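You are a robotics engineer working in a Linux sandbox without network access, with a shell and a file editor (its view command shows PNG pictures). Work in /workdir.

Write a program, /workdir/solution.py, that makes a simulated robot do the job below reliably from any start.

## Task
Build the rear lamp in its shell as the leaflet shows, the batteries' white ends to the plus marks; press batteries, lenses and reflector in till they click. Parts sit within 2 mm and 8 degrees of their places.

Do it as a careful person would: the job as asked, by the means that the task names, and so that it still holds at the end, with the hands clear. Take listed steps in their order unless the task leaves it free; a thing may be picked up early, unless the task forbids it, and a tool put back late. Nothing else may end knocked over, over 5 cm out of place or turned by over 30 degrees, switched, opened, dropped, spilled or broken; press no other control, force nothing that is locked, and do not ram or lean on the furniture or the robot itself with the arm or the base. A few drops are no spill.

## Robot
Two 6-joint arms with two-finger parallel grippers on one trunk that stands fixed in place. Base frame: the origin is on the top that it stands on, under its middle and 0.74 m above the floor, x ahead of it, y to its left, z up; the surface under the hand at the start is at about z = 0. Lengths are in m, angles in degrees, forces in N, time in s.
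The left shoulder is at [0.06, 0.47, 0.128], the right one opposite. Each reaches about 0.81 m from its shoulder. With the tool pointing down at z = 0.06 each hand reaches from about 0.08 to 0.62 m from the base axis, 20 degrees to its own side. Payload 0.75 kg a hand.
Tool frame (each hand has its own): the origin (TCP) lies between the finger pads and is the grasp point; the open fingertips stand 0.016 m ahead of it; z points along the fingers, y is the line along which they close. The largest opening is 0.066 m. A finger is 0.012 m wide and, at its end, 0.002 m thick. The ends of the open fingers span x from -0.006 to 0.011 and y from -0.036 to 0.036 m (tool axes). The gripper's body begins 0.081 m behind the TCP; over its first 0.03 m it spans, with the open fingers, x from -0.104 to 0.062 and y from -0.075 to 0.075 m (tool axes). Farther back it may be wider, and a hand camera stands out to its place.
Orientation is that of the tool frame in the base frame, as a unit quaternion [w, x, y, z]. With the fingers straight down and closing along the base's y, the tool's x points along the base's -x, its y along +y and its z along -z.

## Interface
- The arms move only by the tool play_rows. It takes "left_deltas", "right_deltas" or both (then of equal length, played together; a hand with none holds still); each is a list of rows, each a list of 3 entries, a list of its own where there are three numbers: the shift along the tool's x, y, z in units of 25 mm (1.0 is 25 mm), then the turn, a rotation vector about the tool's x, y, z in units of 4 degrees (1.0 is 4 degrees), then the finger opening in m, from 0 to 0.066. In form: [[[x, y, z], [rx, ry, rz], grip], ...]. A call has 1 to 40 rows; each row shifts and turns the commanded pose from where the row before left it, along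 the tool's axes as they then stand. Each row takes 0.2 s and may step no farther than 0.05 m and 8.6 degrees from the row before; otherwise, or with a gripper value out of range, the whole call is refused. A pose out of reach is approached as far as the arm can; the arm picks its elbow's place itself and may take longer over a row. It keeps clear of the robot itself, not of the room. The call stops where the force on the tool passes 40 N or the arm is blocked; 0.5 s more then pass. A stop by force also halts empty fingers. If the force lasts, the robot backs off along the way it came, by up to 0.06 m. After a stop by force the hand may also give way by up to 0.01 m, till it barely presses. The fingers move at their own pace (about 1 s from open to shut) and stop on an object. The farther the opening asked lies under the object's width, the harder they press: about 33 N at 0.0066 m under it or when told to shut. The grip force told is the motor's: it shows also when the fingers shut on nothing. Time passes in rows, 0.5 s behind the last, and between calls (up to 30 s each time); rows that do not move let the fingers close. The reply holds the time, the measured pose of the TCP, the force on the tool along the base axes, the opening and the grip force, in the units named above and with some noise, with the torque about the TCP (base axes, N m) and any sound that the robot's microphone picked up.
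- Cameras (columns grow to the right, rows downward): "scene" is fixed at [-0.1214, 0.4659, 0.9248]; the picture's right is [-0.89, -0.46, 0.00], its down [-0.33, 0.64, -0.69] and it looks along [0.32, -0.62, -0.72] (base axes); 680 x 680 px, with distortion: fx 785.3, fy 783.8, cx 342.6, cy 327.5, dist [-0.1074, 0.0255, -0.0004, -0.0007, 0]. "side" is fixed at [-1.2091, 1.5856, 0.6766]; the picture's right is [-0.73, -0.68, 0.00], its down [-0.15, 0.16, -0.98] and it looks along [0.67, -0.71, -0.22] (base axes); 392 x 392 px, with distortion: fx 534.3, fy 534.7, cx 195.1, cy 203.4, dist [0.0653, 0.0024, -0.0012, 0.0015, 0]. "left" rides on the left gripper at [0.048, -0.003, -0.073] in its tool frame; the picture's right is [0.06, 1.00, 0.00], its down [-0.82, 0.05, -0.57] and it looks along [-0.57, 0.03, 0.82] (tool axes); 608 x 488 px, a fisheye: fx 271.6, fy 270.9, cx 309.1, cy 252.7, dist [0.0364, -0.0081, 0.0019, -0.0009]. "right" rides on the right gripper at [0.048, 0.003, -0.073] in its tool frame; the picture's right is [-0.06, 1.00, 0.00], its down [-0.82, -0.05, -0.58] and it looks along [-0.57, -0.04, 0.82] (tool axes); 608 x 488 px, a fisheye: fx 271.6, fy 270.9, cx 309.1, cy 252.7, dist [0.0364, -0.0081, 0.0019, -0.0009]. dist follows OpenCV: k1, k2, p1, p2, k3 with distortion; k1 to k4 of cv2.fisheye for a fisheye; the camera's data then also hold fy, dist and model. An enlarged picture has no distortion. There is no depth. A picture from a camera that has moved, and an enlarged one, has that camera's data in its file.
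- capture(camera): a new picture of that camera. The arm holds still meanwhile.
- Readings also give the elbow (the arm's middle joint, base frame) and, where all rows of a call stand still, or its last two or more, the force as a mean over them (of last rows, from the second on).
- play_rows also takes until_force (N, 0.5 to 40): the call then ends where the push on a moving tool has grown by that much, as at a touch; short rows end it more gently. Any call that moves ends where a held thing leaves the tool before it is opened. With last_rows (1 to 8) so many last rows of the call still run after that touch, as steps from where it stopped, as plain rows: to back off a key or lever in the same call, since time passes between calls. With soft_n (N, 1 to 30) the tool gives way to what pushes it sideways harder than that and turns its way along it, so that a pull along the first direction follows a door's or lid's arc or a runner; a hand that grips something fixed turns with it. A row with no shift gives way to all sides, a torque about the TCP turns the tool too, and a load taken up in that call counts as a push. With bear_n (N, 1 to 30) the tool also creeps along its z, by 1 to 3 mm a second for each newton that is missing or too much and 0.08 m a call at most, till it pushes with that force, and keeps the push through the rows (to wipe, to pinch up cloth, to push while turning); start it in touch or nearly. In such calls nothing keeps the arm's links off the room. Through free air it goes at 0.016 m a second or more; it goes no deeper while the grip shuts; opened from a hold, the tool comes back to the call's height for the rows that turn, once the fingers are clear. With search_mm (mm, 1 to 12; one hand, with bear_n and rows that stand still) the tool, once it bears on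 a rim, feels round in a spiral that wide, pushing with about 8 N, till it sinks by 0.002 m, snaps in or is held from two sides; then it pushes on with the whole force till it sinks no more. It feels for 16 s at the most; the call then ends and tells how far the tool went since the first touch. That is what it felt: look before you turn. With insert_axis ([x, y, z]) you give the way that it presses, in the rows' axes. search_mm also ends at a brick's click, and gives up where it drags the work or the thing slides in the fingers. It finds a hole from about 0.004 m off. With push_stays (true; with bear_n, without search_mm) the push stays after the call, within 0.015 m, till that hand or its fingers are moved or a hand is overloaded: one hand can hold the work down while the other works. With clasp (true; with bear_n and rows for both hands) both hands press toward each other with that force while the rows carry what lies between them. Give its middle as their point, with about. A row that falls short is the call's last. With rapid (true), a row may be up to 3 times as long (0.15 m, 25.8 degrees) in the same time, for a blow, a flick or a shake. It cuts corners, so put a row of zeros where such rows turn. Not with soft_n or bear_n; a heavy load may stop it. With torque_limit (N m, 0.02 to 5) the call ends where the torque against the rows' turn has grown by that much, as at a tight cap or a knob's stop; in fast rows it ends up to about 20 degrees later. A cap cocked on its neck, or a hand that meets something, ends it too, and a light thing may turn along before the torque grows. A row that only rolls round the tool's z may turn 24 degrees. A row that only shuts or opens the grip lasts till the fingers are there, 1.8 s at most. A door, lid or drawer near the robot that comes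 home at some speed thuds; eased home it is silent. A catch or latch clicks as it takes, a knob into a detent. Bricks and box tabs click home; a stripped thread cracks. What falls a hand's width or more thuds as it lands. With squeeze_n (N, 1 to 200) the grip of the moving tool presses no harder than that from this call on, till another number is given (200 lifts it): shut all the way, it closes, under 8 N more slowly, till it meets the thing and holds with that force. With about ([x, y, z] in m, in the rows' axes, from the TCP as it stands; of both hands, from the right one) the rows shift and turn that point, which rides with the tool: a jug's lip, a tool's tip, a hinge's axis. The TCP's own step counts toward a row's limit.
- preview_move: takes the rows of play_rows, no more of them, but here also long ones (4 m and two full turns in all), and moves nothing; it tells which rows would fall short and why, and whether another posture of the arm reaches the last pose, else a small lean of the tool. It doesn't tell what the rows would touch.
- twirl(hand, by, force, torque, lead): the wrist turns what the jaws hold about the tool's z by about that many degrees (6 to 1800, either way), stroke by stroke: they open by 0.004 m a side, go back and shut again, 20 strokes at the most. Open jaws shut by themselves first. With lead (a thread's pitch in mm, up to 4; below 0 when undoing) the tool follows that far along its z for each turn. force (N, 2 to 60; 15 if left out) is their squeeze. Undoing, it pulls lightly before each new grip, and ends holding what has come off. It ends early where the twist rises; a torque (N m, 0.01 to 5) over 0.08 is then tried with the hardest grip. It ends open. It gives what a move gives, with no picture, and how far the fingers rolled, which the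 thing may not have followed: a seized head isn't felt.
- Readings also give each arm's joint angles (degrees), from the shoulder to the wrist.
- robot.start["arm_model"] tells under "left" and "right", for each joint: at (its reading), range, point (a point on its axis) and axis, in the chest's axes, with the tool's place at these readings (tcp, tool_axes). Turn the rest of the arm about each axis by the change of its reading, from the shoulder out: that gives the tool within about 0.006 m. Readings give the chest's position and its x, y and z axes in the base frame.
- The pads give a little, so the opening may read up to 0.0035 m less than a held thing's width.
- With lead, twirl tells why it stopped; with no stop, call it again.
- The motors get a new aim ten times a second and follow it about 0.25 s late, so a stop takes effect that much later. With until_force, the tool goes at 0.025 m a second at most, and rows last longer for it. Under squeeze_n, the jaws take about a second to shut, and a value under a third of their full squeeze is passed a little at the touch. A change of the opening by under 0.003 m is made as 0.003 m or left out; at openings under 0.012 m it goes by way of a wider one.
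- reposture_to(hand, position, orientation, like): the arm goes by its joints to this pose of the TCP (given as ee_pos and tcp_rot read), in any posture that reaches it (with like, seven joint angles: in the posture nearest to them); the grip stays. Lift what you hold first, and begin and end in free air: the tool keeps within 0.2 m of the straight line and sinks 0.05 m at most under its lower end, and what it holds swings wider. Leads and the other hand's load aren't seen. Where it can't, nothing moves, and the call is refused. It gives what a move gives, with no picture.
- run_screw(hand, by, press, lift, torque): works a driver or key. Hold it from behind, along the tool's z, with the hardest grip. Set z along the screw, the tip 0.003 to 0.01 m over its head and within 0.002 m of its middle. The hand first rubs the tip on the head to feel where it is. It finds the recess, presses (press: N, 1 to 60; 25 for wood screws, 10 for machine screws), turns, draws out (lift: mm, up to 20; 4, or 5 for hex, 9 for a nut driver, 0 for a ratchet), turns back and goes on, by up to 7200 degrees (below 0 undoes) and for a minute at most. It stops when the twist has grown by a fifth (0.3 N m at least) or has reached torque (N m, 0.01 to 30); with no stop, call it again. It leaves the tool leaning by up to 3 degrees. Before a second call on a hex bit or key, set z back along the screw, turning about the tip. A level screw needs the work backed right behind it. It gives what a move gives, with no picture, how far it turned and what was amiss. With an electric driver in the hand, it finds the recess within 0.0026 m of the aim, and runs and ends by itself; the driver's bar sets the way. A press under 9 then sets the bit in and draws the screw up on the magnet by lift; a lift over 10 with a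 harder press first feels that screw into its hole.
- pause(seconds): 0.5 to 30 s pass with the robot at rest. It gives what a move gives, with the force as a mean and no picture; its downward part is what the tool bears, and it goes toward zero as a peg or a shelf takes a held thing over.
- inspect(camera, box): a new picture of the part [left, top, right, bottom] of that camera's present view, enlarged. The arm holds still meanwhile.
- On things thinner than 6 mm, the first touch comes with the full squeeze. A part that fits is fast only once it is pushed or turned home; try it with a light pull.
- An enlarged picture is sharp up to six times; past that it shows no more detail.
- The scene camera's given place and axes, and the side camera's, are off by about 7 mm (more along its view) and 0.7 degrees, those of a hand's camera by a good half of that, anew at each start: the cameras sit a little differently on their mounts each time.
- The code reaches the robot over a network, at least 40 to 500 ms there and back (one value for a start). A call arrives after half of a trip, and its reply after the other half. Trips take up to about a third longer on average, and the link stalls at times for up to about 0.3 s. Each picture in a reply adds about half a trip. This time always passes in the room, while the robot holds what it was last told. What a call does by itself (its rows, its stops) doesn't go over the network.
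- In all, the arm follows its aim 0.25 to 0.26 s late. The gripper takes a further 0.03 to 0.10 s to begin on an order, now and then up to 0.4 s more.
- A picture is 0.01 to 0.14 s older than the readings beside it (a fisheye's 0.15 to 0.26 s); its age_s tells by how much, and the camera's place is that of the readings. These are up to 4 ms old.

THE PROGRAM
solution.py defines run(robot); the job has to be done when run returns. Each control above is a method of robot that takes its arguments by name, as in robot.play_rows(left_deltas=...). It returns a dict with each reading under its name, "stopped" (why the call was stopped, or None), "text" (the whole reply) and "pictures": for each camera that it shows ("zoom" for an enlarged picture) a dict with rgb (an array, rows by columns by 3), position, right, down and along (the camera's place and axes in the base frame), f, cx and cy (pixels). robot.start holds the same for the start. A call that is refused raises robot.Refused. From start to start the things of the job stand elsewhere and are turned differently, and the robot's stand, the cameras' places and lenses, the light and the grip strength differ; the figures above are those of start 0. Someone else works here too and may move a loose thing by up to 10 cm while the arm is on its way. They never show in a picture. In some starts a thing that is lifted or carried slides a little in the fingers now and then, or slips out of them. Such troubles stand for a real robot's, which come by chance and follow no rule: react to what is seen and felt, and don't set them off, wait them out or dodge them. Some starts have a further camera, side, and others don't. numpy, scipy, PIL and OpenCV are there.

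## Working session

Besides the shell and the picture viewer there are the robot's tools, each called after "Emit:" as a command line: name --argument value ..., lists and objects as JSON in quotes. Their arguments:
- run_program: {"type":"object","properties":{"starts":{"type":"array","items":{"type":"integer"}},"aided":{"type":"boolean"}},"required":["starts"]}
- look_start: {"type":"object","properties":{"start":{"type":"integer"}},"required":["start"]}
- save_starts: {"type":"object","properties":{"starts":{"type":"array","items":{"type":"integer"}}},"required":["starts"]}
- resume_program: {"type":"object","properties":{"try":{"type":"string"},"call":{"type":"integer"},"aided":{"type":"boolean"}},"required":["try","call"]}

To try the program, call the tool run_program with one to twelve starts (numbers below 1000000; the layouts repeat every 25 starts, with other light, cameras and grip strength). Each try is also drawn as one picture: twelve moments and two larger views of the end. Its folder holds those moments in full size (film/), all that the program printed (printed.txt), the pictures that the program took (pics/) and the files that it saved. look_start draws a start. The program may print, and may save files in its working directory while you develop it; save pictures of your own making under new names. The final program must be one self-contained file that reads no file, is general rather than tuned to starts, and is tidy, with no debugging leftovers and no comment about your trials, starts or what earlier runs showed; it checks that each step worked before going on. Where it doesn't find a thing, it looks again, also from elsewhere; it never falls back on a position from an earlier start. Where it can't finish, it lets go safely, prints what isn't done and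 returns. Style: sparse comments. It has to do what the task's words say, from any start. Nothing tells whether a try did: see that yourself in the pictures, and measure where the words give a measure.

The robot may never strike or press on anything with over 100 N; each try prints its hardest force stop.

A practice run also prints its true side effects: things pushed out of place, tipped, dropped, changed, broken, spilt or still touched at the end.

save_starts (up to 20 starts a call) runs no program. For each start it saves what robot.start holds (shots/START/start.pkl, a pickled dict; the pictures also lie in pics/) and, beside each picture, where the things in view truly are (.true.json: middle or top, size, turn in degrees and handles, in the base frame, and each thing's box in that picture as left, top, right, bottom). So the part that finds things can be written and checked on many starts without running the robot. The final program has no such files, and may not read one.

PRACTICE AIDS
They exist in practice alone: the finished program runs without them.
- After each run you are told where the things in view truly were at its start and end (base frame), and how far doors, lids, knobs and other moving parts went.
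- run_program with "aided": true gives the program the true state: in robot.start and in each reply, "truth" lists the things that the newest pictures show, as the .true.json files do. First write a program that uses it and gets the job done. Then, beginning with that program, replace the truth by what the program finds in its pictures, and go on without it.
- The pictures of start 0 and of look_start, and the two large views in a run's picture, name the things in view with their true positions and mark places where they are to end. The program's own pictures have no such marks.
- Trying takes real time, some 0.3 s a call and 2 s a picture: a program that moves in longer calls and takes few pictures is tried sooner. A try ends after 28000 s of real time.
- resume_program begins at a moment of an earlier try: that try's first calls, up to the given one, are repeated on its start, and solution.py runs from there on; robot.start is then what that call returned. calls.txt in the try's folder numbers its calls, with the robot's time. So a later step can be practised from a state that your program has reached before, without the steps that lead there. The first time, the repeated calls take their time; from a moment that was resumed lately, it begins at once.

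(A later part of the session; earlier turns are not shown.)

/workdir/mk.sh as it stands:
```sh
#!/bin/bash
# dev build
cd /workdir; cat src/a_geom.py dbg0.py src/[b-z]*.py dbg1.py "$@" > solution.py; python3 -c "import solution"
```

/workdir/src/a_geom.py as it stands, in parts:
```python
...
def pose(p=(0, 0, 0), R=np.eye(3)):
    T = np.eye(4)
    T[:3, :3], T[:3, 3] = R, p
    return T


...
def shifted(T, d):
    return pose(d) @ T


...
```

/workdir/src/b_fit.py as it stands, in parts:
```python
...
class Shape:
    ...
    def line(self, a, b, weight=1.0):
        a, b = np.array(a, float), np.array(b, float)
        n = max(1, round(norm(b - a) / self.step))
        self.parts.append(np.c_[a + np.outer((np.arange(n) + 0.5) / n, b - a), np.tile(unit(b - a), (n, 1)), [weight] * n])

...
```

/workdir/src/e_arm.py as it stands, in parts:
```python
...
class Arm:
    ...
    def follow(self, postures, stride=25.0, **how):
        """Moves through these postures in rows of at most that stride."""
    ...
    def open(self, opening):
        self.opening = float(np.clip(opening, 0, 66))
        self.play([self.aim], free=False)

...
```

```bash
cd /workdir; cat src/b_fit.py src/c_models.py
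```

```text
# ---------------------------------------------------------------- edge models and their fit to a picture

class Shape:
    """Edges to look for in a picture, and convex solids that hide edges."""

    def __init__(self, step):
        self.step, self.parts, self.rods, self.domes, self.solids = step, [], [], [], []

    def line(self, a, b, weight=1.0):
        a, b = np.array(a, float), np.array(b, float)
        n = max(1, round(norm(b - a) / self.step))
        self.parts.append(np.c_[a + np.outer((np.arange(n) + 0.5) / n, b - a), np.tile(unit(b - a), (n, 1)), [weight] * n])

    def loop(self, corners, weight=1.0):
        for a, b in zip(corners, np.roll(corners, -1, 0)):
            self.line(a, b, weight)

    def rect(self, x0, x1, y0, y1, z, weight=1.0):
        self.loop([(x0, y0, z), (x1, y0, z), (x1, y1, z), (x0, y1, z)], weight)

    def circle(self, centre, r, weight=1.0, start=0, span=360):
        n = max(round(span / 30), round(np.radians(span) * r / self.step))
        t = np.radians(start + span * (np.arange(n) + 0.5) / n)
        out = np.c_[np.cos(t), np.sin(t), 0 * t]
        self.parts.append(np.c_[centre + r * out, np.cross(Z, out), [weight] * n])

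    def hull(self, corners):
        planes = np.unique(ConvexHull(corners).equations.round(6), axis=0)
        self.solids.append(planes)

    def block(self, x0, x1, y0, y1, z0, z1):
        (x0, x1), (y0, y1) = sorted((x0, x1)), sorted((y0, y1))
        self.solids.append(np.c_[np.r_[np.eye(3), -np.eye(3)], [-x1, -y1, -z1, x0, y0, z0]])

    def box(self, x0, x1, y0, y1, z0, z1, top=1.0, sides=1.0, foot=1.0):
        self.block(x0, x1, y0, y1, z0, z1)
        self.rect(x0, x1, y0, y1, z1, top)
        self.rect(x0, x1, y0, y1, z0, foot)
        for x in (x0, x1):
            for y in (y0, y1):
                self.line((x, y, z0), (x, y, z1), sides)

    def cylinder(self, x, y, r, z0, z1, weight=1.0):
        self.rods.append((np.array([x, y, z0]), np.array([x, y, z1]), r, weight))
        t = np.radians(np.arange(0, 360, 18))
        k = r * np.cos(np.radians(9))
        side = np.c_[np.cos(t), np.sin(t), 0 * t, -k - x * np.cos(t) - y * np.sin(t)]
        self.solids.append(np.r_[side, [(0, 0, 1, -z1), (0, 0, -1, z0)]])

    def edges(self, eye):
        """Rows of point, tangent and weight, with the outlines of round bodies as seen from eye."""
        rims = Shape(self.step)
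        for a, b, r, weight in self.rods:
            side = np.cross(unit(b - a), eye - a)
            sine = r / max(norm(side), r)
            for k in (-1, 1):
                out = r * (k * np.sqrt(1 - sine ** 2) * unit(side) + sine * np.cross(unit(side), unit(b - a)))
                rims.line(a + out, b + out, weight)
        for centre, r in self.domes:
            R = swing(Z, eye - centre)
            rims.circle((0, 0, 0), r)
            rows = rims.parts[-1]
            rows[:, :3], rows[:, 3:6] = centre + rows[:, :3] @ R.T, rows[:, 3:6] @ R.T
            rows[:, 6] = rows[:, 2] > centre[2]
        rows = np.concatenate(self.parts + rims.parts)
        return rows[rows[:, 6] != 0]

    def hides(self, points, eye, grow=-0.04):
        hidden = np.zeros(len(points), bool)
        for planes in self.solids:
            here = points @ planes[:, :3].T + planes[:, 3] - grow
            rate = (planes[:, :3] @ eye + planes[:, 3] - grow) - here
            cross = -here / np.where(abs(rate) < 1e-9, 1e-9, rate)
            enter = np.where(rate < 0, cross, 0).max(1)
            leave = np.where(rate >= 0, cross, 1).min(1)
            hidden |= np.maximum(enter, 0) < np.minimum(leave, 1)
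        return hidden


class View:
    """An enlarged picture. camera is the pose that it was taken from, as well as that is known."""

    def __init__(self, picture, camera=None):
        self.rgb, self.f = picture['rgb'], float(picture['f'])
        self.centre = np.array([picture['cx'], picture['cy']], float)
        self.camera = camera
        if self.f > 1000:
            size = round(len(self.rgb) * 850 / self.f)
            scale = size / len(self.rgb)
            self.rgb = cv2.resize(self.rgb, (size, size), interpolation=cv2.INTER_AREA)
            self.f, self.centre = self.f * scale, (self.centre + 0.5) * scale - 0.5
        level = np.log(self.rgb.astype(np.float32) + 25)
        level = cv2.GaussianBlur(level, (0, 0), 1.0)
        self.slopes = [cv2.Sobel(level, cv2.CV_32F, *d, scale=1 / 8) for d in ((1, 0), (0, 1))]

    def pixels(self, points):
        return self.centre + self.f * points[..., :2] / np.maximum(points[..., 2:], 1e-3)

    def inside(self, uv, margin=3):
        return np.all((uv > margin) & (uv < np.array(self.rgb.shape[1::-1]) - 1 - margin), axis=-1)

    def across(self, uv, normal, reach):
        """Edge strength along each normal, from -reach to reach pixels."""
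        steps = np.arange(-reach, reach + 1)
        along = normal[:, ::-1] * [1, -1]
        gx = gy = 0
        for side in (-1.5, 0, 1.5):
            at = ((uv + side * along)[:, None] + steps[:, None] * normal[:, None]).astype(np.float32)
            gx, gy = (total + cv2.remap(s, at[..., 0], at[..., 1], cv2.INTER_LINEAR) / 3
                      for total, s in zip((gx, gy), self.slopes))
        nx, ny = normal.T[..., None, None]
        return norm(gx * nx + gy * ny, axis=2), norm(gx * ny - gy * nx, axis=2)


def visible_edges(shape, T, view, covers):
    """The edges of a shape at T (camera frame) that are in the picture, and how each moves across with T."""
    eye = inv(T)[:3, 3]
    rows = shape.edges(eye)
    points = carry(T, rows[:, :3])
    keep = (points[:, 2] > 5) & view.inside(view.pixels(points))
    rows, points = rows[keep], points[keep]
    keep = ~shape.hides(rows[:, :3], eye)
    for cover, where, grow in covers:
        back = inv(where)
        keep &= ~cover.hides(carry(back, points), back[:3, 3], grow)
    rows, points = rows[keep], points[keep]
    uv = view.pixels(points)
    tangent = view.pixels(points + 0.1 * rows[:, 3:6] @ T[:3, :3].T) - uv
    normal = unit(tangent)[:, ::-1] * [1, -1]
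    weight = rows[:, 6] * np.minimum(1, norm(tangent, axis=1) * points[:, 2] / (0.1 * view.f))
    pull = np.c_[normal * view.f, -(normal * (uv - view.centre)).sum(1)] / points[:, 2:] @ T[:3, :3]
    return uv, normal, weight, np.c_[pull, np.radians(np.cross(rows[:, :3], pull))]


def edge_peaks(view, uv, normal, reach):
    """The place and the merit of the edges that cross each normal."""
    g, askew = view.across(uv, normal, reach + 1)
    before, mid, after = g[:, :-2], g[:, 1:-1], g[:, 2:]
    clean = np.maximum(mid - 0.7 * askew[:, 1:-1] - 0.004, 0)
    merit = np.where((mid > before) & (mid >= after), clean / (clean + 0.025), 0)
    place = np.arange(-reach, reach + 1) + np.clip(0.5 * (before - after) / np.minimum(before - 2 * mid + after, -1e-9), -1, 1)
    best = np.argsort(-merit, axis=1)[:, :max(3, reach // 3)]
    return np.take_along_axis(place, best, 1), np.take_along_axis(merit, best, 1)


def anneal(place, merit, weight, J, d, centre, widths):
    """Draws the pose steps d (one a row, in units of doubt) onto the edge peaks; centre is the guess."""
    for width in widths:
        gap = place - (d @ J.T)[..., None]
        like = merit * np.exp(-0.5 * (gap / width) ** 2)
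        share = like / (like.sum(2, keepdims=True) + 0.15)
        w = share.sum(2) * weight / width ** 2
        H = (w[:, None] * J.T) @ J + 4 * np.eye(6)
        push = ((share * gap).sum(2) * weight / width ** 2) @ J + 4 * (centre - d)
        d = d + np.linalg.solve(H, push[..., None])[..., 0]
    gap = place - (d @ J.T)[..., None]
    return d, (merit * np.exp(-0.5 * (gap / widths[-1]) ** 2)).max(2) @ weight


def doubt(spread, frame=np.eye(4)):
    """How far off a guess may be (mm, degrees) along and about the axes of a frame, given in the shape's own."""
    R, p = frame[:3, :3], frame[:3, 3]
    return np.block([[R, np.radians(np.cross(p, R.T).T)], [0 * R, R]]) * spread


def fit(shape, view, guess, doubts, covers=(), tries=1500):
    """The pose of a shape near the guess, and the share of its edges that the picture bears out."""
    T, rng, gone = inv(view.camera) @ guess, np.random.default_rng(0), np.zeros(6)
    covers = [(cover, inv(view.camera) @ where, grow) for cover, where, grow in covers]
    for stage in range(3):
        uv, normal, weight, J = visible_edges(shape, T, view, covers)
        if len(uv) < 12:
            return guess, 0.0
        J = J @ doubts
        if stage == 0:
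            reach = int(np.clip(2.5 * np.percentile(norm(J, axis=1), 75), 6, 70))
            place, merit = edge_peaks(view, uv, normal, reach)
            blur = max(1.5, reach / 14)
            table = (merit[..., None] * np.exp(-0.5 * ((np.arange(-reach - 1, reach + 2) - place[..., None]) / blur) ** 2)).max(1)
            table[:, [0, -1]] = 0
            d = rng.normal(size=(tries, 6)) * rng.uniform(0.2, 1.2, (tries, 1))
            for spread in (0.3, 0.12, 0):
                at = np.clip(np.rint(d @ J.T).astype(int) + reach + 1, 0, 2 * reach + 2)
                d = d[np.argsort(-(table[np.arange(len(J)), at] @ weight))[:30]]
                if spread:
                    d = np.r_[d, np.repeat(d, tries // 60, 0) + rng.normal(size=(30 * (tries // 60), 6)) * spread]
            d, widths = d[::3], np.geomspace(1.3 * blur, 1.2, 7)
        else:
            place, merit = edge_peaks(view, uv, normal, 6)
            d, widths = np.zeros((1, 6)), (1.6, 1.2, 1.0, 0.9, 0.9)
        d, score = anneal(place, merit, weight, J, d, -gone, widths)
        best = np.argmax(score - ((d + gone) ** 2).sum(1))
        T, gone = T @ twist(doubts @ d[best]), gone + d[best]
    return view.camera @ T, score[best] / weight.sum()


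# ---------------------------------------------------------------- the shell, the fingers and the parts

def shell_shape():
    """The shell in its fixture; the origin is on the mat under its middle."""
    s = Shape(2.5)
    for i in (-1, 1):
        s.line((i * 29, -64, RIM), (i * 29, 64, RIM))
        s.line((-25, i * 68, RIM), (25, i * 68, RIM))
        s.line((i * 29, -45, 0), (i * 29, 45, 0))
        s.line((-12, i * 68, 0), (12, i * 68, 0))
        s.rect(i * 1.6, i * 25.9, -55, 55, RIM)
        s.rect(i * 1.6, i * 25.9, -55, 55, FLOOR, 0.3)
        s.rect(-19.8, 19.8, i * 58.2, i * 65, RIM)
        s.block(i * 25.9, i * 29, -66, 66, 0, RIM)
        s.block(-27, 27, i * 65, i * 68, 0, RIM)
        s.block(-29, 29, i * 55, i * 58.2, 0, RIM)
        for j in (-1, 1):
            s.circle((i * 25, j * 64, RIM), 4, 1, heading((i, j)) - 45, 90)
            corners = np.array([(29, 45, 0), (41, 45, 0), (41, 80, 0), (12, 80, 0), (12, 68.5, 0)]) * (i, j, 1)
            for a, b in zip(corners, corners[1:]):
                s.line(a + 6 * Z, b + 6 * Z)
                s.line(a, b, 0.5)
            for a in corners:
                s.line(a, a + 6 * Z, 0.5)
            s.block(i * 29, i * 41, j * 45, j * 80, 0, 6)
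            s.block(i * 12, i * 41, j * 68.5, j * 80, 0, 6)
    for y, half in ((-48.7, 1.5), (0, 1.8), (48.7, 1.5)):
        s.box(-POCKET - 4.1, -POCKET + 4.1, y - half, y + half, FLOOR, 14, 1, 0, 0)
    s.block(-1.6, 1.6, -55, 55, 0, RIM)
    s.block(-29, 29, -66, 66, 0, FLOOR)
    for y in (-38, 44):
        s.circle((POCKET, y, 6), 3.3, 0.5)
    return s


def finger_corners(opening, back):
    """Both fingers' cross sections that far behind their tips, in the grip's frame."""
    corners = FINGER_TIP + FINGER_TAPER * back + (0, opening / 2, 0)
    return np.array([corners, corners * (1, -1, 1)])


def finger_edges(opening):
    s = Shape(1.5)
    for k in (-1, 1):
        a, b, back, outer, front = (np.array([(5.15, -0.09, 0), (-5.15, -0.2, -0.47), (-19.4, 3.83, -40),
                                              (5.25, 3.32, -3.54), (12.76, 19.45, -40)]) + (0, opening / 2, 0)) * (1, k, 1)
        for ends in ((a, b), (b, back), (outer, front)):
            s.line(*ends)
    return s


def finger_solids(opening):
    s = Shape(1)
    for tip, root in zip(finger_corners(opening, 0), finger_corners(opening, 70)):
        s.hull(np.r_[tip, root])
    return s


def board_shape():
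    s = Shape(1.5)
    s.box(-49, 49, -8.5, 8.5, 0, 1.6, 1, 0, 0.5)
    s.box(-5.9, 5.9, -5.9, 5.9, 1.6, 8.5, 2, 1, 1)
    s.box(34, 39, -5, 5, 1.6, 2.7, 1.5, 0, 0.3)
    s.box(-47.5, -41.9, -5, 5, 1.6, 3.4, 1.5, 0, 0.5)
    s.cylinder(0, 0, 2.25, 8.5, 11.6)
    for z in (8.5, 11.6):
        s.circle((0, 0, z), 2.25, 0.7)
    for x in (-LED, LED):
        s.cylinder(x, 0, 2.47, 1.6, 6.35)
        s.circle((x, 0, 1.6), 2.47)
        s.domes.append((np.array([x, 0, 6.35]), 2.47))
    for x in (-38, 44):
        s.circle((x, 0, 1.6), 1.86, 1.5)
    return s


def cup_shape():
    s = Shape(0.8)
    s.rods.append((0 * Z, 10 * Z, 7.8, 0.5))
    for z, r, weight in ((10, 7.8, 1), (10, 6.94, 1), (0, 7.8, 0.7), (2.2, 2.75, 0.7)):
        s.circle((0, 0, z), r, weight)
    wall = np.array([(2.9, 0, 0), (7.8, 0, 0), (7.8, 0, 10), (7.25, 0, 10), (2.9, 0, 2.2)])
    for a in range(0, 360, 30):
        s.hull(np.r_[wall @ turn(Z, a), wall @ turn(Z, a + 31)])
    return s


def button_shape():
    s = Shape(0.8)
    s.cylinder(0, 0, 5.8, 0, 10.5)
    for z, r in ((0, 5.8), (10.5, 5.8), (12, 4.6)):
        s.circle((0, 0, z), r)
    return s


def battery_shape():
    """z points to the white end."""
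    s = Shape(1.0)
    s.cylinder(0, 0, 5.15, -22.1, 20.9)
    for z in (-22.1, 11.1, 20.9):
        s.circle((0, 0, z), 5.15, 2)
    return s


def cover_shape(hole):
    s, fillet = Shape(2), 1.6
    top = np.array([(i * (54.5 - fillet), j * (11.8 - fillet), 21.4 - fillet) for i, j in CORNERS])
    foot = top * (1, 1, 0)
    s.rods += [(a, b, fillet, 1) for a, b in zip(np.r_[top, top], np.r_[np.roll(top, 1, 0), foot])]
    for k in (-1, 1):
        s.line((-53, k * 11.8, 0), (53, k * 11.8, 0))
        s.line((k * 54.4, -10, 0), (k * 54.4, 10, 0))
    ball = fillet * unit(np.array([(x, y, z) for x in (-1.0, 0, 1) for y in (-1, 0, 1) for z in (0, 1)]))
    s.hull(np.r_[top[:, None] + ball, foot[:, None] + ball * (0.9, 0.9, 0)].reshape(-1, 3))
    if hole:
        s.circle((0, 0, 21.4), 6.57, 2)
    return s


def side_lens_shape():
    """The wider chamfer is the lead-in at the foot."""
    s = Shape(1.2)
    levels = ((18.45, 1.98, -11), (19.65, 3.2, -9.53), (19.65, 3.2, 9.8), (18.73, 2.27, 11))
    rings = np.array([[(i * x, j * y, z) for i, j in CORNERS] for x, y, z in levels])
    for ring in rings:
        s.loop(ring)
    for a, b in zip(rings[:-1].reshape(-1, 3), rings[1:].reshape(-1, 3)):
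        s.line(a, b)
    s.hull(rings.reshape(-1, 3))
    return s


class Kind:
    """A kind of part: its looks, how it lies, how it is held and how it goes in.

    fold: the turn about z after which it looks the same. rests: the directions that may point up as it lies.
    widths: its width for each turn of the hand about z. hold: the height on z that the fingers aim at, and
    how far their tips go past it. lean: how far the hand may lean when it puts the part in.
    entry: how far above its seat the part begins to engage. lower: to how far above its seat it is led.
    """

    def __init__(self, name, shape, low, high, fold, rests, widths, hold, lean, entry, lower):
        self.name, self.shape, self.low, self.high = name, shape, np.array(low), np.array(high)
        self.fold, self.rests, self.lean, self.entry, self.lower = fold, rests, lean, entry, lower
        self.middle, self.round = (self.low + self.high) / 2, fold < 90
        self.corners = np.array([(x, y, z) for x in (low[0], high[0]) for y in (low[1], high[1]) for z in (low[2], high[2])])
        self.spins, self.widths = np.array(list(widths)), np.array(list(widths.values()))
        turns = np.array([[hand_down(spin, pitch) for pitch in PITCHES] for spin in widths])
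        self.holds = np.tile(np.eye(4), turns.shape[:2] + (1, 1))
        self.holds[..., :3, :3], self.holds[..., :3, 3] = turns, hold[0] * Z + hold[1] * turns[..., 2]

    def bottom(self, T):
        if self.round:
            return carry(T, [self.low[2] * Z, self.high[2] * Z])[:, 2].min() - self.high[0] * norm(T[:2, 2])
        return carry(T, self.corners)[:, 2].min()


def all_round(width):
    return dict.fromkeys(range(0, 360, 15), width)


def both_ways(width):
    return dict.fromkeys((0, 180), width)


BOARD = Kind('circuit board', board_shape(), (-49, -8.5, 0), (49, 8.5, 9), 360, [Z],
             dict.fromkeys((0, 90, 180, 270), 11.8), (6, 3.2), 20, 7, 0)
CUP = Kind('mirror cup', cup_shape(), (-7.8, -7.8, 0), (7.8, 7.8, 10), 15, [Z, X, -Z], all_round(15.6), (6, 3), 50, 7.5, 0)
BUTTON = Kind('button', button_shape(), (-5.8, -5.8, 0), (5.8, 5.8, 12), 15, [Z, X, -Z], all_round(11.6), (7.5, 3), 50, 4.5, 0)
BATTERY = Kind('battery', battery_shape(), (-5.2, -5.2, -22), (5.2, 5.2, 22), 15, [X], all_round(10.3), (0, 2.5), 20, 10, 2)
LENS = Kind('lamp lens', cover_shape(True), (-54.5, -11.8, 0), (54.5, 11.8, 21.4), 180, [Z], both_ways(23.6), (17, 5), 20, 8, 2)
REFLECTOR = Kind('reflector', cover_shape(False), (-54.5, -11.8, 0), (54.5, 11.8, 21.4), 180, [Z], both_ways(23.6), (18, 3), 20, 8, 3.5)
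SIDE = Kind('side lens', side_lens_shape(), (-19.6, -3.2, -11), (19.6, 3.2, 11), 180, [Y, -Y],
            dict.fromkeys((90, 270), 39.3), (4.3, 2.5), 50, 8, 2)
SHELL = shell_shape()
```

```bash
cd /workdir; cat src/d_kin.py src/e_arm.py
```

```text
# ---------------------------------------------------------------- kinematics

class Chain:
    """An arm's six joints as the robot's model gives them. Works on stacks of postures, too."""

    def __init__(self, start, side):
        model = start['arm_model'][side]
        self.used = [j for j, (low, high) in enumerate(model['range']) if high > low]
        chest = np.array(start['chest position'])
        self.axes = unit(np.array(model['axis'])[self.used])
        self.points = 1000 * (np.array(model['point'])[self.used] + chest)
        self.at, self.limits = np.array(model['at'])[self.used], np.array(model['range'])[self.used]
        self.tool = pose(1000 * (np.array(model['tcp']) + chest), rigid(np.array(model['tool_axes']).T))
        self.screws = np.zeros((6, 4, 4))
        self.screws[:, :3, :3] = np.cross(np.eye(3), self.axes[:, None])
        self.screws[:, :3, 3] = np.cross(self.points, self.axes)

    def links(self, q):
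        t = np.radians(q - self.at)[..., None, None]
        links = np.eye(4) + np.sin(t) * self.screws + (1 - np.cos(t)) * (self.screws @ self.screws)
        for j in range(1, 6):
            links[..., j, :, :] = links[..., j - 1, :, :] @ links[..., j, :, :]
        return links

    def forward(self, q):
        return self.links(q)[..., 5, :, :] @ self.tool

    def jacobian(self, q, point):
        links = self.links(q)
        axes = (links[..., :3, :3] @ self.axes[..., None])[..., 0]
        points = (links[..., :3, :3] @ self.points[..., None])[..., 0] + links[..., :3, 3]
        return np.concatenate([np.radians(np.cross(axes, point[..., None, :] - points)), axes], -1).swapaxes(-1, -2)

    def solve(self, T, q):
        """The postures near q that reach T, and whether they do."""
        for _ in range(30):
            now = self.forward(q)
            miss = apart(T, now)
            if abs(miss).max() < 0.005:
                break
            J = self.jacobian(q, now[..., :3, 3])
            Jt = J.swapaxes(-1, -2)
            step = np.linalg.solve(Jt @ J + 1e-3 * np.eye(6), Jt @ miss[..., None])[..., 0]
            q = q + step * 20 / np.maximum(abs(step).max(-1, keepdims=True), 20)
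        return q, abs(miss).max(-1) < 0.05

    def reach(self, T):
        """The elbow-up postures that reach T, and how far they keep from the joints' limits and the straight wrist."""
        q = np.tile(READY, T.shape[:-2] + (1,))
        out = T[..., :3, 3] - 200 * T[..., :3, 2] - self.points[0]
        q[..., 0] = np.degrees(np.arctan2(out[..., 1], out[..., 0]))
        q[..., 5] = rotvec(self.forward(q)[..., :3, :3].swapaxes(-1, -2) @ T[..., :3, :3])[..., 2]
        q, reached = self.solve(T, q)
        q = wrap(q)
        room = np.minimum(q - self.limits[:, 0], self.limits[:, 1] - q).min(-1)
        return q, np.where(reached, np.minimum(room, np.minimum(q[..., 4] - 15, q[..., 2] - 18)), -90)


class Body:
    """The arm as it truly is: joint offsets, camera mount and the shell's place, from views of the shell."""

    DOUBT = np.array([2.5] * 6 + [4, 4, 4, 0.8, 0.8, 0.8] + [40, 40, 2, 0.2, 0.2, 10])

    def __init__(self, chain, mount):
        self.chain, self.given_mount, self.mount = chain, mount, mount
        self.offset, self.views = np.zeros(6), []
        self.shell = self.first_shell = None
        self.fingers = inv(mount) @ pose(FINGERTIPS)

    def camera(self, q):
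        return self.chain.forward(q + self.offset) @ self.mount

    def grip(self, q):
        return self.camera(q) @ self.fingers

    def reach(self, G):
        q, room = self.chain.reach(G @ inv(self.mount @ self.fingers))
        return q - self.offset, room

    def solve(self, G, q):
        q, reached = self.chain.solve(G @ inv(self.mount @ self.fingers), q + self.offset)
        return q - self.offset, reached

    def learn(self, q, seen):
        """Takes in a view: the shell's pose in the camera's frame at the posture q."""
        self.views.append((q, seen))
        qs, seen = (np.array(column) for column in zip(*self.views))

        def misses(x):
            x = x * self.DOUBT
            found = self.chain.forward(qs + x[:6]) @ self.given_mount @ twist(x[6:12]) @ seen
            miss = apart(found, self.first_shell @ twist(x[12:])) / np.repeat([0.5, 0.25], 3)
            return np.r_[(miss / (1 + (miss ** 2).mean(1, keepdims=True) / 9) ** 0.25).ravel(), x / self.DOUBT]

        x = least_squares(misses, np.zeros(18), method='lm').x * self.DOUBT
        self.offset, self.mount = x[:6], self.given_mount @ twist(x[6:12])
        self.shell = self.first_shell @ twist(x[12:])


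# ---------------------------------------------------------------- moving

class Trouble(Exception):
    """A step did not work."""


def rows_along(tools, opening):
    steps = [untwist(inv(a) @ b) for a, b in zip(tools, tools[1:])]
    return [[(d[:3] / 25).tolist(), (d[3:] / 4).tolist(), opening / 1000] for d in steps]


class Arm:
    """The right arm. Poses are those of the grip, the point between the fingertips."""

    def __init__(self, robot):
        self.robot, self.chain = robot, Chain(robot.start, 'right')
        self.heard = ''
        self.take(robot.start)
        self.aim, self.opening = self.q - SAG, 66.0
        self.lens = robot.start['pictures']['right']
        self.body = Body(self.chain, inv(self.tool) @ camera_pose(self.lens))

    def take(self, reply):
        w, x, y, z = reply['right_tcp_rot']
        self.tool = pose(1000 * np.array(reply['right_ee_pos']), Rotation.from_quat([x, y, z, w]).as_matrix())
        q = np.array(reply['right_joint angles'])[self.chain.used]
        T = self.chain.forward(q)
        J = self.chain.jacobian(q, T[:3, 3])
        self.q = q + np.linalg.solve(J.T @ J + 2 * np.eye(6), J.T @ apart(self.tool, T))
        self.width, self.stopped = 1000 * reply['right_width'], reply.get('stopped')
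        self.heard += reply.get('text', '')
        self.reply = reply  #D
        odd = [l for l in reply.get('text', '').split('\n') if not l.startswith(('time_s', 'left_', 'right_', 'right joints', 'chest'))]  #D
        if any(odd) or self.stopped: note('   REPLY', odd, self.stopped)  #D

    @property
    def grip(self):
        return self.body.grip(self.q)

    def play(self, aims, free=True, **how):
        """Commands these postures, one a row. In free air the joints stay within their play of the aim."""
        rows = rows_along(self.chain.forward(np.r_[[self.aim], aims]), self.opening)
        for first in range(0, len(rows), 40):
            self.take(self.robot.play_rows(right_deltas=rows[first:first + 40], **how))
            if self.stopped:
                self.aim = self.q - SAG
                raise Trouble(f'the arm stopped: {self.stopped}')
        self.aim = aims[-1]
        if free:
            self.aim = np.clip(self.aim, self.q - SAG - PLAY - 0.1, self.q - SAG + PLAY + 0.1)

    def follow(self, postures, stride=25.0, **how):
        """Moves through these postures in rows of at most that stride."""
        path = np.r_[[self.q], postures]
        aims = [self.aim]
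        for a, b in zip(path, path[1:]):
            slack = np.clip(aims[-1] + SAG - a + 4 * (b - a), -PLAY, PLAY)
            aims.append(b - SAG + slack)
        aims = np.array(aims)
        tools = self.chain.forward(aims)
        steps = apart(tools[1:], tools[:-1])
        rows = np.maximum(norm(steps[:, :3], axis=1) / stride, norm(steps[:, 3:], axis=1) / min(6.5, stride))
        marks = np.r_[0, np.cumsum(rows + 1e-6)]
        at = np.linspace(0, marks[-1], int(np.ceil(marks[-1])) + 1)[1:]
        self.play(np.array([np.interp(at, marks, joint) for joint in aims.T]).T, **how)

    def line(self, G, q=None):
        """The postures along the straight way to G."""
        q = self.q if q is None else q
        start = self.body.grip(q)
        d = apart(G, start)
        count = int(max(norm(d[:3]) / 6, norm(d[3:]) / 5)) + 1
        postures = []
        for share in np.arange(1, count + 1) / count:
            q, reached = self.body.solve(pose(start[:3, 3] + share * d[:3], turn(d[3:], share) @ start[:3, :3]), q)
            if not reached:
                raise Trouble('out of reach')
            postures.append(q)
        return postures

    def nudge(self, G, stride=2.0, free=True):
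        """One short move toward G that takes up the joints' play."""
        step, slack = self.line(G)[-1] - self.q, self.aim + SAG - self.q
        way = np.sign(step) * (abs(step) > FINE)
        step = 0.85 * abs(way) * step + way * np.maximum(0.8 * PLAY - way * slack, 0)
        count = int(np.clip(norm(apart(G, self.grip)[:3]) / stride + 1, 2, 40))
        self.play(self.aim + np.outer(np.arange(1, count + 1) / count, step), free)

    def settle(self, G, within=0.6, rounds=6):
        """Brings the grip to G; height counts for less than the other directions."""
        for _ in range(rounds):
            miss = apart(G, self.grip)
            if norm(miss * (1, 1, 0.5, 0.6, 0.6, 0.8)) < within:
                return
            self.nudge(G)

    def open(self, opening):
        self.opening = float(np.clip(opening, 0, 66))
        self.play([self.aim], free=False)

    def look(self, points):
        """An enlarged picture of the hand camera that holds these points."""
        camera = self.body.camera(self.q)
        seen = carry(inv(camera), points)
        seen = np.clip(seen[:, :2] / np.maximum(seen[:, 2:], 1), -1.1, 1.1)
        want = (seen.min(0) + seen.max(0)) / 2 + np.array([[-0.5], [0.5]]) * max(np.ptp(seen, axis=0).max(), 0.38)
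        box = np.arctan(want)
        for _ in range(30):
            corners = np.array([(x, y) for x in box[:, 0] for y in box[:, 1]])
            r = norm(corners, axis=1, keepdims=True) + 1e-9
            corners *= np.tan(np.minimum(r, 1.3)) / r
            box += 0.4 * (np.arctan(want) - np.arctan([corners.min(0), corners.max(0)]))
        box = np.clip(box * self.lens['f'] + (self.lens['cx'], self.lens['cy']), 0, self.lens['rgb'].shape[1::-1])
        reply = self.robot.inspect(camera='right', box=np.rint(box).astype(int).ravel().tolist())
        TRUTH.update(now=reply.get('truth'))  #D
        return View(reply['pictures']['zoom'], camera)

    def fingers(self):
        """The fingers, as something that hides edges."""
        return finger_solids(self.width), self.grip, 1.0
```

```bash
cd /workdir; cat src/f_plan.py src/h_job.py aid.py dbg0.py dbg1.py
```

```text
# ---------------------------------------------------------------- choosing postures and ways

class Part:
    def __init__(self, kind, T):
        self.kind, self.T = kind, T

    @property
    def middle(self):
        return carry(self.T, self.kind.middle)

    def distance(self, points):
        out = abs(carry(inv(self.T), points) - self.kind.middle) - (self.kind.high - self.kind.low) / 2
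        return norm(np.maximum(out, 0), axis=-1) + np.minimum(out.max(-1), 0)


class Planner:
    """Keeps the hand clear of the table, the parts, the robot's own posts and the leaflets behind the mat."""

    def __init__(self, arm):
        self.arm, self.body, self.loose = arm, arm.body, []

    def clearance(self, G):
        points = carry(G, BULK)
        x, y, z = np.moveaxis(carry(inv(self.body.shell), points), -1, 0)
        gaps = [z, np.maximum(z - 30, np.maximum(abs(x) - 30, abs(y) - 70)),
                0.9 * (160 - x) + 0.45 * z,
                norm(points[..., :2], axis=-1) - 50,
                norm(points[..., :2] - self.arm.chain.points[0, :2], axis=-1) - 75]
        return np.min(gaps + [part.distance(points) for part in self.loose], axis=(0, -1))

    def costs(self, G):
        """The postures for a stack of grip poses, and how awkward each is."""
        q, room = self.body.reach(G)
        gap = self.clearance(G)
        cost = np.maximum(1 - room / 15, 0) + 2 * np.maximum(1 - gap / 30, 0) ** 2
        return q, np.where((room > 2) & (gap > 6), cost, np.inf)

    def way(self, postures):
        """Through these postures by the joints, at an even height."""
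        path = np.concatenate([np.linspace(a, b, int(abs(b - a).max() / 4) + 2)[1:] for a, b in zip(postures, postures[1:])])
        G = self.body.grip(path)
        ends = self.body.grip(np.array([postures[0], postures[-1]]))[:, 2, 3]
        G[:, 2, 3] = np.maximum(G[:, 2, 3], np.linspace(*ends, len(path) + 1)[1:])
        lifted, reached = self.body.solve(G, path)
        return list(np.where(reached[:, None], lifted, path)), self.clearance(G).min()

    def go(self, G):
        """Up, over and down to G."""
        arm = self.arm
        q, room = self.body.reach(G)
        if room < 0:
            raise Trouble('out of reach')
        now = arm.grip
        if norm(apart(G, now)[[0, 1, 3, 4, 5]]) < 12 and abs(q - arm.q).max() < 60:
            arm.follow(arm.line(G), 10)
            return
        up = arm.line(shifted(now, Z * max(TRAVEL - now[2, 3], 0)))
        down = [q] + arm.line(shifted(G, Z * max(TRAVEL - G[2, 3], 0)), q)
        over, gap = self.way([up[-1], down[-1]])
        if gap < min(20, self.clearance(np.array([now, G])).min() - 2):
            hub = self.body.reach(pose(carry(self.body.shell, (-30, 0, 110)), hand_down(0)))[0]
            over = self.way([up[-1], np.r_[hub[:5], up[-1][5]], np.r_[hub[:5], q[5]], down[-1]])[0]
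        arm.follow(up + over + down[-2::-1])

    def gaze(self, point, distance, pitch=15, yaw=None):
        """Goes where the camera sees the point from that far, clear of the fingers."""
        options = [(y, p) for y in range(-180, 180, 15) for p in (pitch, pitch + 15, pitch - 15, pitch + 30)]
        ahead = CAMERA + distance * turn(Y, -8) @ Z
        G = np.array([pose(point - hand_down(*o) @ ahead, hand_down(*o)) for o in options])
        q, cost = self.costs(G)
        yaws, pitches = np.array(options).T
        cost += abs(pitches - pitch) / 15 + np.where(G[:, 2, 3] < 40, np.inf, 0)
        cost += abs(q - self.arm.q).max(1) / 200 if yaw is None else abs(wrap(yaws - yaw)) / 30
        if not np.isfinite(cost.min()):
            raise Trouble('nowhere to look from')
        self.go(G[cost.argmin()])

    def hold_costs(self, part, lean, taking):
        """How awkward each hold of a part is where it lies (taking) or where it is to go."""
        kind = part.kind
        G = part.T @ kind.holds
        tips = carry(G, FINGER_TIP[:2])[..., 2].min(-1) - abs(G[..., 2, 1]) * kind.widths[:, None] / 2
        G[..., 2, 3] += np.maximum(kind.bottom(part.T) + 0.7 - tips, 0) * taking
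        tilt = np.degrees(np.arccos(np.clip(-G[..., 2, 2], -1, 1)))
        camera_low = -np.degrees(np.arcsin(G[..., 2, 0].clip(-1, 1)))
        able = (tilt < lean + 1) & (abs(G[..., 2, 1]) < 0.42) & (taking | (camera_low < 21))
        cost = np.full(able.shape, np.inf)
        if able.any():
            cost[able] = self.costs(G[able])[1] + self.costs(shifted(G[able], 35 * Z))[1] / 2
        cost += (tilt / 30) ** 2 + 8 * abs(G[..., 2, 1])
        if taking:
            for spin, width in enumerate(kind.widths):
                fingers = np.concatenate([finger_corners(width + 7, back) for back in (0, 10, 22)]).reshape(-1, 3)
                for other in self.loose:
                    if other is not part and norm(other.middle - part.middle) < 130:
                        cost[spin] += 6 * np.clip(1 - other.distance(carry(G[spin], fingers)).min(-1) / 5, 0, 2) ** 2
        return G, cost

    def best_hold(self, part, goal, lean):
        """The cost, the hold and the goal's turn about its z that suit both taking a part and putting it there."""
        kind = part.kind
        G, take = self.hold_costs(part, 52, True)
        put = self.hold_costs(Part(kind, goal), lean, False)[1]
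        turns = kind.spins[None] - kind.spins[:, None]
        cost = np.where((turns % kind.fold == 0)[..., None], take[:, None] + put[None], np.inf)
        if kind is BOARD:
            cost[1::2] += 0.5
        a, b, pitch = np.unravel_index(cost.argmin(), cost.shape)
        return cost.min(), inv(part.T) @ G[a, pitch], kind.widths[a], pose(R=turn(Z, turns[a, b]))


# ---------------------------------------------------------------- the job

class Job:
    def __init__(self, robot):
        self.robot, self.arm = robot, Arm(robot)
        self.body, self.plan = self.arm.body, Planner(self.arm)
        self.fitted, self.part, self.held, self.shell = [], None, None, None

    # ---- looking

    def covers(self, but=None):
        parts = [(p.kind.shape, self.shell @ p.T, 0.3) for p in self.fitted if p is not but]
        if self.part and self.part is not but:
            parts.append((self.part.kind.shape, self.arm.grip @ self.held, 1.0))
        return parts + [self.arm.fingers()]

    def see_shell(self, spread=2.5, also=np.empty((0, 3))):
        """Measures the shell from where the camera is now."""
        view = self.arm.look(np.r_[carry(self.body.shell, [(42 * x, 81 * y, 5) for x, y in CORNERS]), also])
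        self.shell = self.body.shell
        for wide in (spread, 3 * spread):
            T, score = fit(SHELL, view, self.body.shell, doubt(wide * np.repeat([1, 0.4], 3)), self.covers(), 3000)
            note('  shell', score, untwist(inv(self.body.shell) @ T))  #D
            if score > 0.5:
                self.shell = T
                return view
        raise Trouble('the shell is not to be seen')

    def see_held(self, view=None):
        """Measures how the part sits in the fingers."""
        kind, grip = self.part.kind, self.arm.grip
        view = view or self.arm.look(carry(grip @ self.held, kind.middle + 1.3 * (kind.corners - kind.middle)))
        for wide in (1, 4):
            spread = (1.2 * wide, 0.3, 1.2 * wide, 0.7, 2.5 * wide, 0.7)
            T, score = fit(kind.shape, view, grip @ self.held, doubt(spread, inv(self.held)), [self.arm.fingers()])
            note('  held', score, apart(inv(grip) @ T, self.held))  #D
            if score > 0.45:
                self.held = inv(grip) @ T
                return
        raise Trouble(f'the {kind.name} is not in the fingers')

    def calibrate(self):
        arm, body = self.arm, self.body
        for k, (yaw, pitch) in enumerate([(0, 10), (0, -15), (-60, 20), (-100, 0), (50, 25), (90, -15), (140, 10), (190, 0)]):
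            self.plan.gaze(body.shell[:3, 3], 170, pitch, yaw)
            view = self.see_shell(7 if k < 3 else 3)
            body.learn(arm.q, inv(view.camera) @ self.shell)
        self.plan.go(pose(carry(body.shell, (-110, 0, 90)), hand_down(0)))
        view = arm.look(around(arm.grip[:3, 3] - 15 * arm.grip[:3, 2], 45))
        T, score = fit(finger_edges(arm.width), view, arm.grip, doubt((4, 4, 4, 0.5, 0.5, 0.5)), tries=4000)
        note('fingers', score, untwist(inv(arm.grip) @ T))  #D
        body.fingers = inv(view.camera) @ T

    # ---- handling

    def take(self, part, hold, width):
        arm, kind = self.arm, part.kind
        arm.opening = width + 14
        self.plan.go(shifted(part.T @ hold, 28 * Z))
        view = arm.look(carry(part.T, kind.middle + 1.2 * (kind.corners - kind.middle)) + around(0 * Z, 6))
        T, score = fit(kind.shape, view, part.T, lying_doubt(part, 2, 2, 2), [arm.fingers()])
        note('  over', score, apart(T, part.T))  #D
        if score < 0.45:
            raise Trouble(f'the {kind.name} has gone')
        part.T, G = T, T @ hold
        arm.opening = width + 7
        arm.follow(arm.line(shifted(G, 11 * Z)), 6)
        arm.settle(shifted(G, 10 * Z), 1.2)
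        arm.follow(arm.line(G), 3)
        for _ in range(3):
            if abs(apart(G, arm.grip) * (1, 1, 1.5, 0, 0, 0)).max() < 1:
                break
            arm.nudge(G)
        note('  at', apart(G, arm.grip))  #D
        if arm.grip[2, 3] - G[2, 3] > 2:
            raise Trouble('something is in the way of the fingers')
        arm.open(0)
        note('  width', arm.width, arm.reply['right_finger_force'], apart(G, arm.grip))  #D
        if not -4 < arm.width - width < 1.5:
            raise Trouble(f'the fingers missed the {kind.name}')
        self.plan.loose.remove(part)
        self.part, self.held = part, inv(arm.grip) @ T
        across = self.held[:3, :3] @ hold[:3, 1]
        self.held = pose(R=swing(across, Y)) @ self.held
        self.held[1, 3] = 0
        arm.follow(arm.line(shifted(arm.grip, 25 * Z)), 8)
        self.see_held()

    def lower(self, aim, end):
        """Leads the part down to that height over its seat, or until it bears on something. Gives the height."""
        arm = self.arm
        for _ in range(25):
            height = apart(arm.grip, aim(0))[2]
            lag = apart(arm.grip, self.body.grip(arm.aim + SAG))[2]
            note('    low', height, lag, apart(arm.grip, aim(height))[[0, 1, 3, 4, 5]], arm.reply['right_wrist_force'])  #D
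            if height < end + 0.4 or lag > 9:
                break
            arm.nudge(aim(max(height - 2.5, end - 1)), 1.0, free=False)
        return height

    def let_go(self):
        arm = self.arm
        arm.open(abs(self.part.kind.widths[0]) + 3.5)
        self.part = None
        arm.follow(arm.line(shifted(arm.grip, 22 * Z)), 4)

    def insert(self, seat):
        arm, part, kind = self.arm, self.part, self.part.kind

        def aim(height):
            return self.shell @ shifted(seat, height * Z) @ upright(kind, seat, self.held)

        self.shell = self.body.shell
        self.plan.go(aim(kind.entry + 14))
        for height in (kind.entry + 4, kind.entry + 2):
            self.see_shell()
            self.see_held()
            arm.settle(aim(height))
        reached = self.lower(aim, kind.lower)
        self.see_shell(); self.see_held(); note('  end', apart(arm.grip, aim(0)))  #D
        self.let_go()
        part.T = seat
        self.fitted.append(part)

    def see_fitted(self, part, seat):
        self.plan.gaze(carry(self.body.shell, seat[:3, 3]), 150, 15, 0)
        view = self.see_shell()
        kind = part.kind
        if kind.high[0] < 40:
            view = self.arm.look(around(carry(self.shell @ seat, kind.middle), kind.high.max() + 8))
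        T, score = fit(kind.shape, view, self.shell @ seat, doubt((1.5, 1.5, 1.5, 3, 3, 3)), self.covers(part) + [(SHELL, self.shell, 0.2)])
        part.T = inv(self.shell) @ T
        note('  fitted', score, apart(part.T, seat), part.T[:3, 3])  #D

    def press(self, part, opening, yaw):
        arm = self.arm
        top = carry(part.T, part.kind.corners)[:, 2].max()
        G = self.body.shell @ pose((*carry(part.T, part.kind.middle)[:2], top), hand_down(yaw))
        arm.opening = opening
        self.plan.go(shifted(G, 10 * Z))
        arm.settle(shifted(G, 3 * Z), 0.8)
        for force in (10, 20, 30):
            arm.heard = ''
            arm.play([arm.aim] * 15, free=False, bear_n=force)
            note('  press', force, apart(arm.grip, G), arm.reply['right_wrist_force'])  #D
            if 'click' in arm.heard:
                break
        for _ in range(5):
            arm.play(arm.aim + np.outer([0.25, 0.5, 0.75, 1], arm.line(shifted(arm.grip, 12 * Z))[-1] - arm.q))
            note('  off', apart(arm.grip, G), arm.reply['right_wrist_force'])  #D
            if arm.grip[2, 3] > G[2, 3] + 8:
                break

    def restage(self, part, goal):
        """Lays the part down where and how it can be taken for its goal."""
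        kind, plan = part.kind, self.plan
        spot = self.free_spot()
        options = []
        for up in kind.rests:
            for yaw in range(0, 360, 360 if kind.round and up[2] else 20):
                T = pose(spot, turn(Z, yaw) @ (swing(up, Z) if up[2] > -0.5 else turn(X, 180)))
                T = shifted(T, Z * (spot[2] - kind.bottom(T)))
                options.append((plan.best_hold(Part(kind, T), goal, kind.lean)[0], T))
        best = None
        for after, T in sorted(options, key=lambda o: o[0])[:10]:
            before, hold, width, spin = plan.best_hold(part, T, 50)
            if best is None or before + after < best[0]:
                best = before + after, hold, width, T @ spin
        cost, hold, width, T = best
        note('  restage', cost, T[:3, 3])  #D
        if not np.isfinite(cost):
            raise Trouble(f'the {kind.name} is out of reach')
        self.take(part, hold, width)
        plan.go(shifted(T, 10 * Z) @ upright(kind, T, self.held))
        self.see_held()
        self.lower(lambda height: shifted(T, height * Z) @ upright(kind, T, self.held), -1.5)
        part.T = self.arm.grip @ self.held
        plan.loose.append(part)
        self.let_go()

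    def install(self, kind, seat, press=None):
        for _ in range(3):
            part = self.find(kind)
            goal = self.body.shell @ seat
            cost, hold, width, spin = self.plan.best_hold(part, goal, kind.lean)
            note(kind.name, part.middle, 'cost', cost, 'tilt', angle((part.T @ hold)[:3, 2], -Z))  #D
            if cost > 5.5:
                self.restage(part, goal)
                continue
            self.take(part, hold, width)
            self.insert(seat @ spin)
            self.see_fitted(part, seat @ spin)
            if press:
                self.press(part, *press)
                self.see_fitted(part, seat @ spin)
            return part

    def build(self):
        self.survey()
        self.calibrate()
        self.survey()
        board = self.install(BOARD, pose((POCKET, 0, 8), turn(Z, 90)))
        on = np.r_[board.T[:2, 3], board.T[2, 3]]
        for side in (-1, 1):
            self.install(CUP, pose(carry(board.T, (side * LED, 0, 1.6))))
        self.install(BUTTON, pose(carry(board.T, (0, 0, 8.5))))
        for side in (-1, 1):
            self.install(BATTERY, pose((-POCKET, side * 24.5, 9), turn(X, 90)), (0, 0))
        self.install(LENS, pose((POCKET, 0, FLOOR), turn(Z, 90)), (50, 0))
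        self.install(REFLECTOR, pose((-POCKET, 0, FLOOR), turn(Z, 90)), (50, 0))
        for side in (-1, 1):
            self.install(SIDE, pose((0, side * 61.6, FLOOR + 11)), (14, 90))


def upright(kind, seat, held):
    """The grip's pose in the frame of a held part."""
    return inv(held)


def lying_doubt(part, shift, tilt, yaw):
    """The doubt about a part that lies on the table."""
    frame = pose(part.kind.middle, part.T[:3, :3].T)
    doubts = doubt((shift, shift, min(shift, 2.5), tilt, tilt, yaw), frame)
    if part.kind.round:
        doubts[5] = 0
    return doubts

NM = {'circuit board': BOARD, 'lamp lens': LENS, 'reflector': REFLECTOR, 'side lens': SIDE, 'battery': BATTERY, 'mirror cup': CUP, 'lamp button': BUTTON}
def _survey(self):
    th = self.robot.start['truth']
    S = np.array([t for t in th if t['name'] == 'lamp shell'][0]['centre']) * 1000 - 8 * Z
    if self.body.shell is None:
        self.body.shell = self.body.first_shell = pose(S); return
    for t in th:
        if t['name'] in NM:
            k = NM[t['name']]; R = turn(Z, t['yaw'])
            if k is BATTERY or t['tilt'] > 45 and k is not SIDE: R = R @ turn(Y, 90)
            if k is SIDE: R = R @ turn(Z, 90) @ turn(X, 90)
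            self.plan.loose.append(Part(k, self.body.shell @ pose(np.array(t['centre']) * 1000 - S - R @ k.middle, R)))
def _find(self, kind):
    part = [p for p in self.plan.loose if p.kind is kind][0]
    self.arm.opening = 66
    self.plan.gaze(part.middle, 160 if kind.high[0] > 40 else 135)
    view = self.arm.look(around(part.middle, max(kind.high.max() + 8, 25)))
    out = []
    for yaw in (0,) if kind in (SIDE, CUP, LENS, REFLECTOR) else (0, 180):
        T = pose(part.middle, turn(Z, yaw)) @ pose(-part.middle) @ part.T
        out.append(fit(kind.shape, view, T, lying_doubt(Part(kind, T), 4, 7, 4), [self.arm.fingers()], 5000))
    T, score = max(out, key=lambda o: o[1]); note('find', kind.name, [round(o[1], 2) for o in out], apart(T, part.T))
    part.T = T
    return part
Job.survey, Job.find = _survey, _find
Job.free_spot = lambda self: carry(self.body.shell, (20, -150, 0))
def run(robot):
    job = Job(robot)
    try: job.build()
    except Trouble as t: note('TROUBLE', t); print('TROUBLE', t)
    job.plan.gaze(job.body.shell[:3, 3], 200, 15, 0); job.arm.look(around(job.body.shell[:3, 3], 85))
    for t in TRUTH['now']:
        if t['name'] in NM: note(t['name'], t['centre'], t['yaw'], t['tilt'], t['foot_top_z'])
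import os, time
TRUTH = {}
np.set_printoptions(precision=2, suppress=True, linewidth=200)
def note(*a):
    with open('log.txt', 'a') as f:
        f.write(' '.join(f'{x:.2f}' if isinstance(x, float) else str(x) for x in a) + '\n')

_fit, _n = fit, [0]
def fit(shape, view, guess, doubts, covers=(), tries=1500):
    T, score = _fit(shape, view, guess, doubts, covers, tries)
    if not hasattr(view, 'no'):
        _n[0] += 1; view.no = _n[0]; view.fits = []
    view.fits.append((score, shape, T, covers))
    im = (255 * (view.rgb[..., ::-1] / 255.) ** 0.75).astype(np.uint8)
    k = 608 / len(im); im = cv2.resize(im, (608, 608), interpolation=cv2.INTER_CUBIC)
    best = {}
    for f in view.fits:
        if f[0] >= best.get(id(f[1]), (0,))[0]: best[id(f[1])] = f
    for j, (sc, sh, TT, cov) in enumerate(sorted(best.values(), key=lambda f: -f[0])[:2]):
        uv = visible_edges(sh, inv(view.camera) @ TT, view, [(c, inv(view.camera) @ w, g) for c, w, g in cov])[0]
        for p in uv: cv2.circle(im, tuple(np.rint(((p + 0.5) * k - 0.5) * 16).astype(int)), 14, [(0, 255, 255), (255, 0, 255)][j], -1, cv2.LINE_AA, 4)
        cv2.putText(im, f'{view.no} {sc:.2f}', (5, 40 + 22 * j), 0, 0.7, (0, 0, 255), 2)
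    cv2.imwrite(f'o{view.no:03d}.jpg', im)
    note(f'      [{view.no}]', end := '') if False else None
    LAST[0] = view.no
    return T, score
LAST = [0]
_note = note
def note(*a): _note(f'{LAST[0]:3d}', *a)
```

```bash
cd /workdir; ls runs/012_start2 | head -50; tail -32 runs/012_start2/log.txt | cut -c1-220; tail -3 runs/012_start2/calls.txt | cut -c1-200
```

```text
calls.txt
film
film.png
log.txt
o001.jpg
o002.jpg
o003.jpg
o004.jpg
o005.jpg
o006.jpg
o007.jpg
o008.jpg
o009.jpg
o010.jpg
o011.jpg
o012.jpg
o013.jpg
o014.jpg
o015.jpg
o016.jpg
o017.jpg
o018.jpg
pics
printed.txt
solution.py
  9 fingers 0.90 [ 2.04 -4.08  2.26  0.05  0.79  0.42]
 10 find circuit board [np.float64(0.6), np.float64(0.78)] [  -1.75    3.55   -0.21   -0.61    0.79 -179.79]
 10 circuit board [  81.72 -212.01    6.86] cost 0.02 tilt 0.42
 11   over 0.80 [ 0.49 -0.54 -2.02 -0.42  0.29 -0.31]
 11   at [ 0.59 -0.03 -0.28  0.17  0.01  0.04]
 11   width 10.80 33.30 [ 0.72 -0.11 -0.07  0.1  -0.07 -0.04]
 12   held 0.78 [-0.49 -0.   -1.15  0.05 -0.18  0.08]
 13   shell 0.66 [-0.05 -0.25 -1.34 -0.16  0.33  0.03]
 14   held 0.76 [ 0.04 -0.03  0.08  0.16 -0.22  0.03]
 15   shell 0.73 [-0.   -0.21 -0.14  0.25 -0.5  -0.03]
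 16   held 0.79 [-0.01 -0.02 -0.02  0.26 -0.08  0.06]
 16     low 8.99 3.28 [-0.36 -0.35  0.21  0.01 -0.27] [-3.5, -2.7, -0.1]
 16     low 7.53 3.93 [-0.46 -0.36 -0.26 -0.15  0.12] [-3.7, -3.3, 1.4]
 16     low 4.72 5.44 [-0.72 -1.25 -0.4   0.3  -0.19] [-2.0, -2.1, 2.5]
 16     low 3.38 6.22 [ 0.88  0.65  0.2   0.04 -0.  ] [-0.5, -0.7, 4.5]
 16     low 1.39 6.34 [ 0.54  0.49  0.28 -0.03 -0.03] [-0.3, -0.1, 3.6]
 16     low -0.87 6.09 [ 0.13 -0.6   0.01 -0.34 -0.06] [1.5, 1.0, 2.9]
 17   shell 0.67 [-0.01 -0.52 -0.48 -0.02  0.41 -0.13]
 18   held 0.74 [ 0.03  0.   -0.04  0.15  0.05  0.05]
 18   end [-0.   -0.28 -0.28  0.33 -1.11 -0.01]
 18    REPLY ['stopped in row 5 (right hand): the held thing left the tool; the commanded pose is now the measured one'] stopped in row 5 (right hand): the held thing left the tool; the commanded pose is now the measured
 18 TROUBLE the arm stopped: stopped in row 5 (right hand): the held thing left the tool; the commanded pose is now the measured one
 18 circuit board [0.343, -0.211, 0.018] -90.00 0 [0.012, 0.025]
 18 mirror cup [0.443, -0.344, 0.009] -110.00 0 [0.004, 0.014]
 18 mirror cup [0.283, -0.39, 0.009] 85.00 0 [0.004, 0.014]
 18 lamp button [0.26, -0.136, 0.01] -77.00 0 [0.004, 0.016]
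 18 battery [0.218, -0.355, 0.014] -90.00 0 [0.009, 0.019]
 18 side lens [0.254, -0.024, 0.007] -104.00 90 [0.004, 0.01]
 18 battery [0.373, -0.366, 0.009] -92.00 0 [0.004, 0.014]
 18 side lens [0.418, -0.226, 0.007] 38.00 90 [0.004, 0.01]
 18 lamp lens [0.128, -0.045, 0.011] 144.00 0 [0.0, 0.022]
 18 reflector [0.413, -0.091, 0.015] 117.00 0 [0.004, 0.026]
56 78.6 s play_rows
57 82.6 s play_rows
58 82.7 s inspect
```

```bash
cd /workdir; python3 - <<'E'
import re
p='src/h_job.py'; s=open(p).read()
s=s.replace("""        arm.open(abs(self.part.kind.widths[0]) + 3.5)
        self.part = None
        arm.follow(arm.line(shifted(arm.grip, 22 * Z)), 4)
""","""        arm.open(abs(self.part.kind.widths[0]) + 4.5)
        self.part = None
        G = arm.grip
        try:
            arm.follow(arm.line(G @ pose(-9 * Z)), 3)
            arm.opening += 6
            arm.follow(arm.line(shifted(G @ pose(-9 * Z), 14 * Z)), 6)
        except Trouble:
            arm.follow(arm.line(shifted(G @ pose(-9 * Z), 14 * Z)), 6)
""")
s=s.replace("lag > 9:","lag > 10:")
open(p,'w').write(s)
E
./mk.sh aid.py
```

```text
(no output)
```

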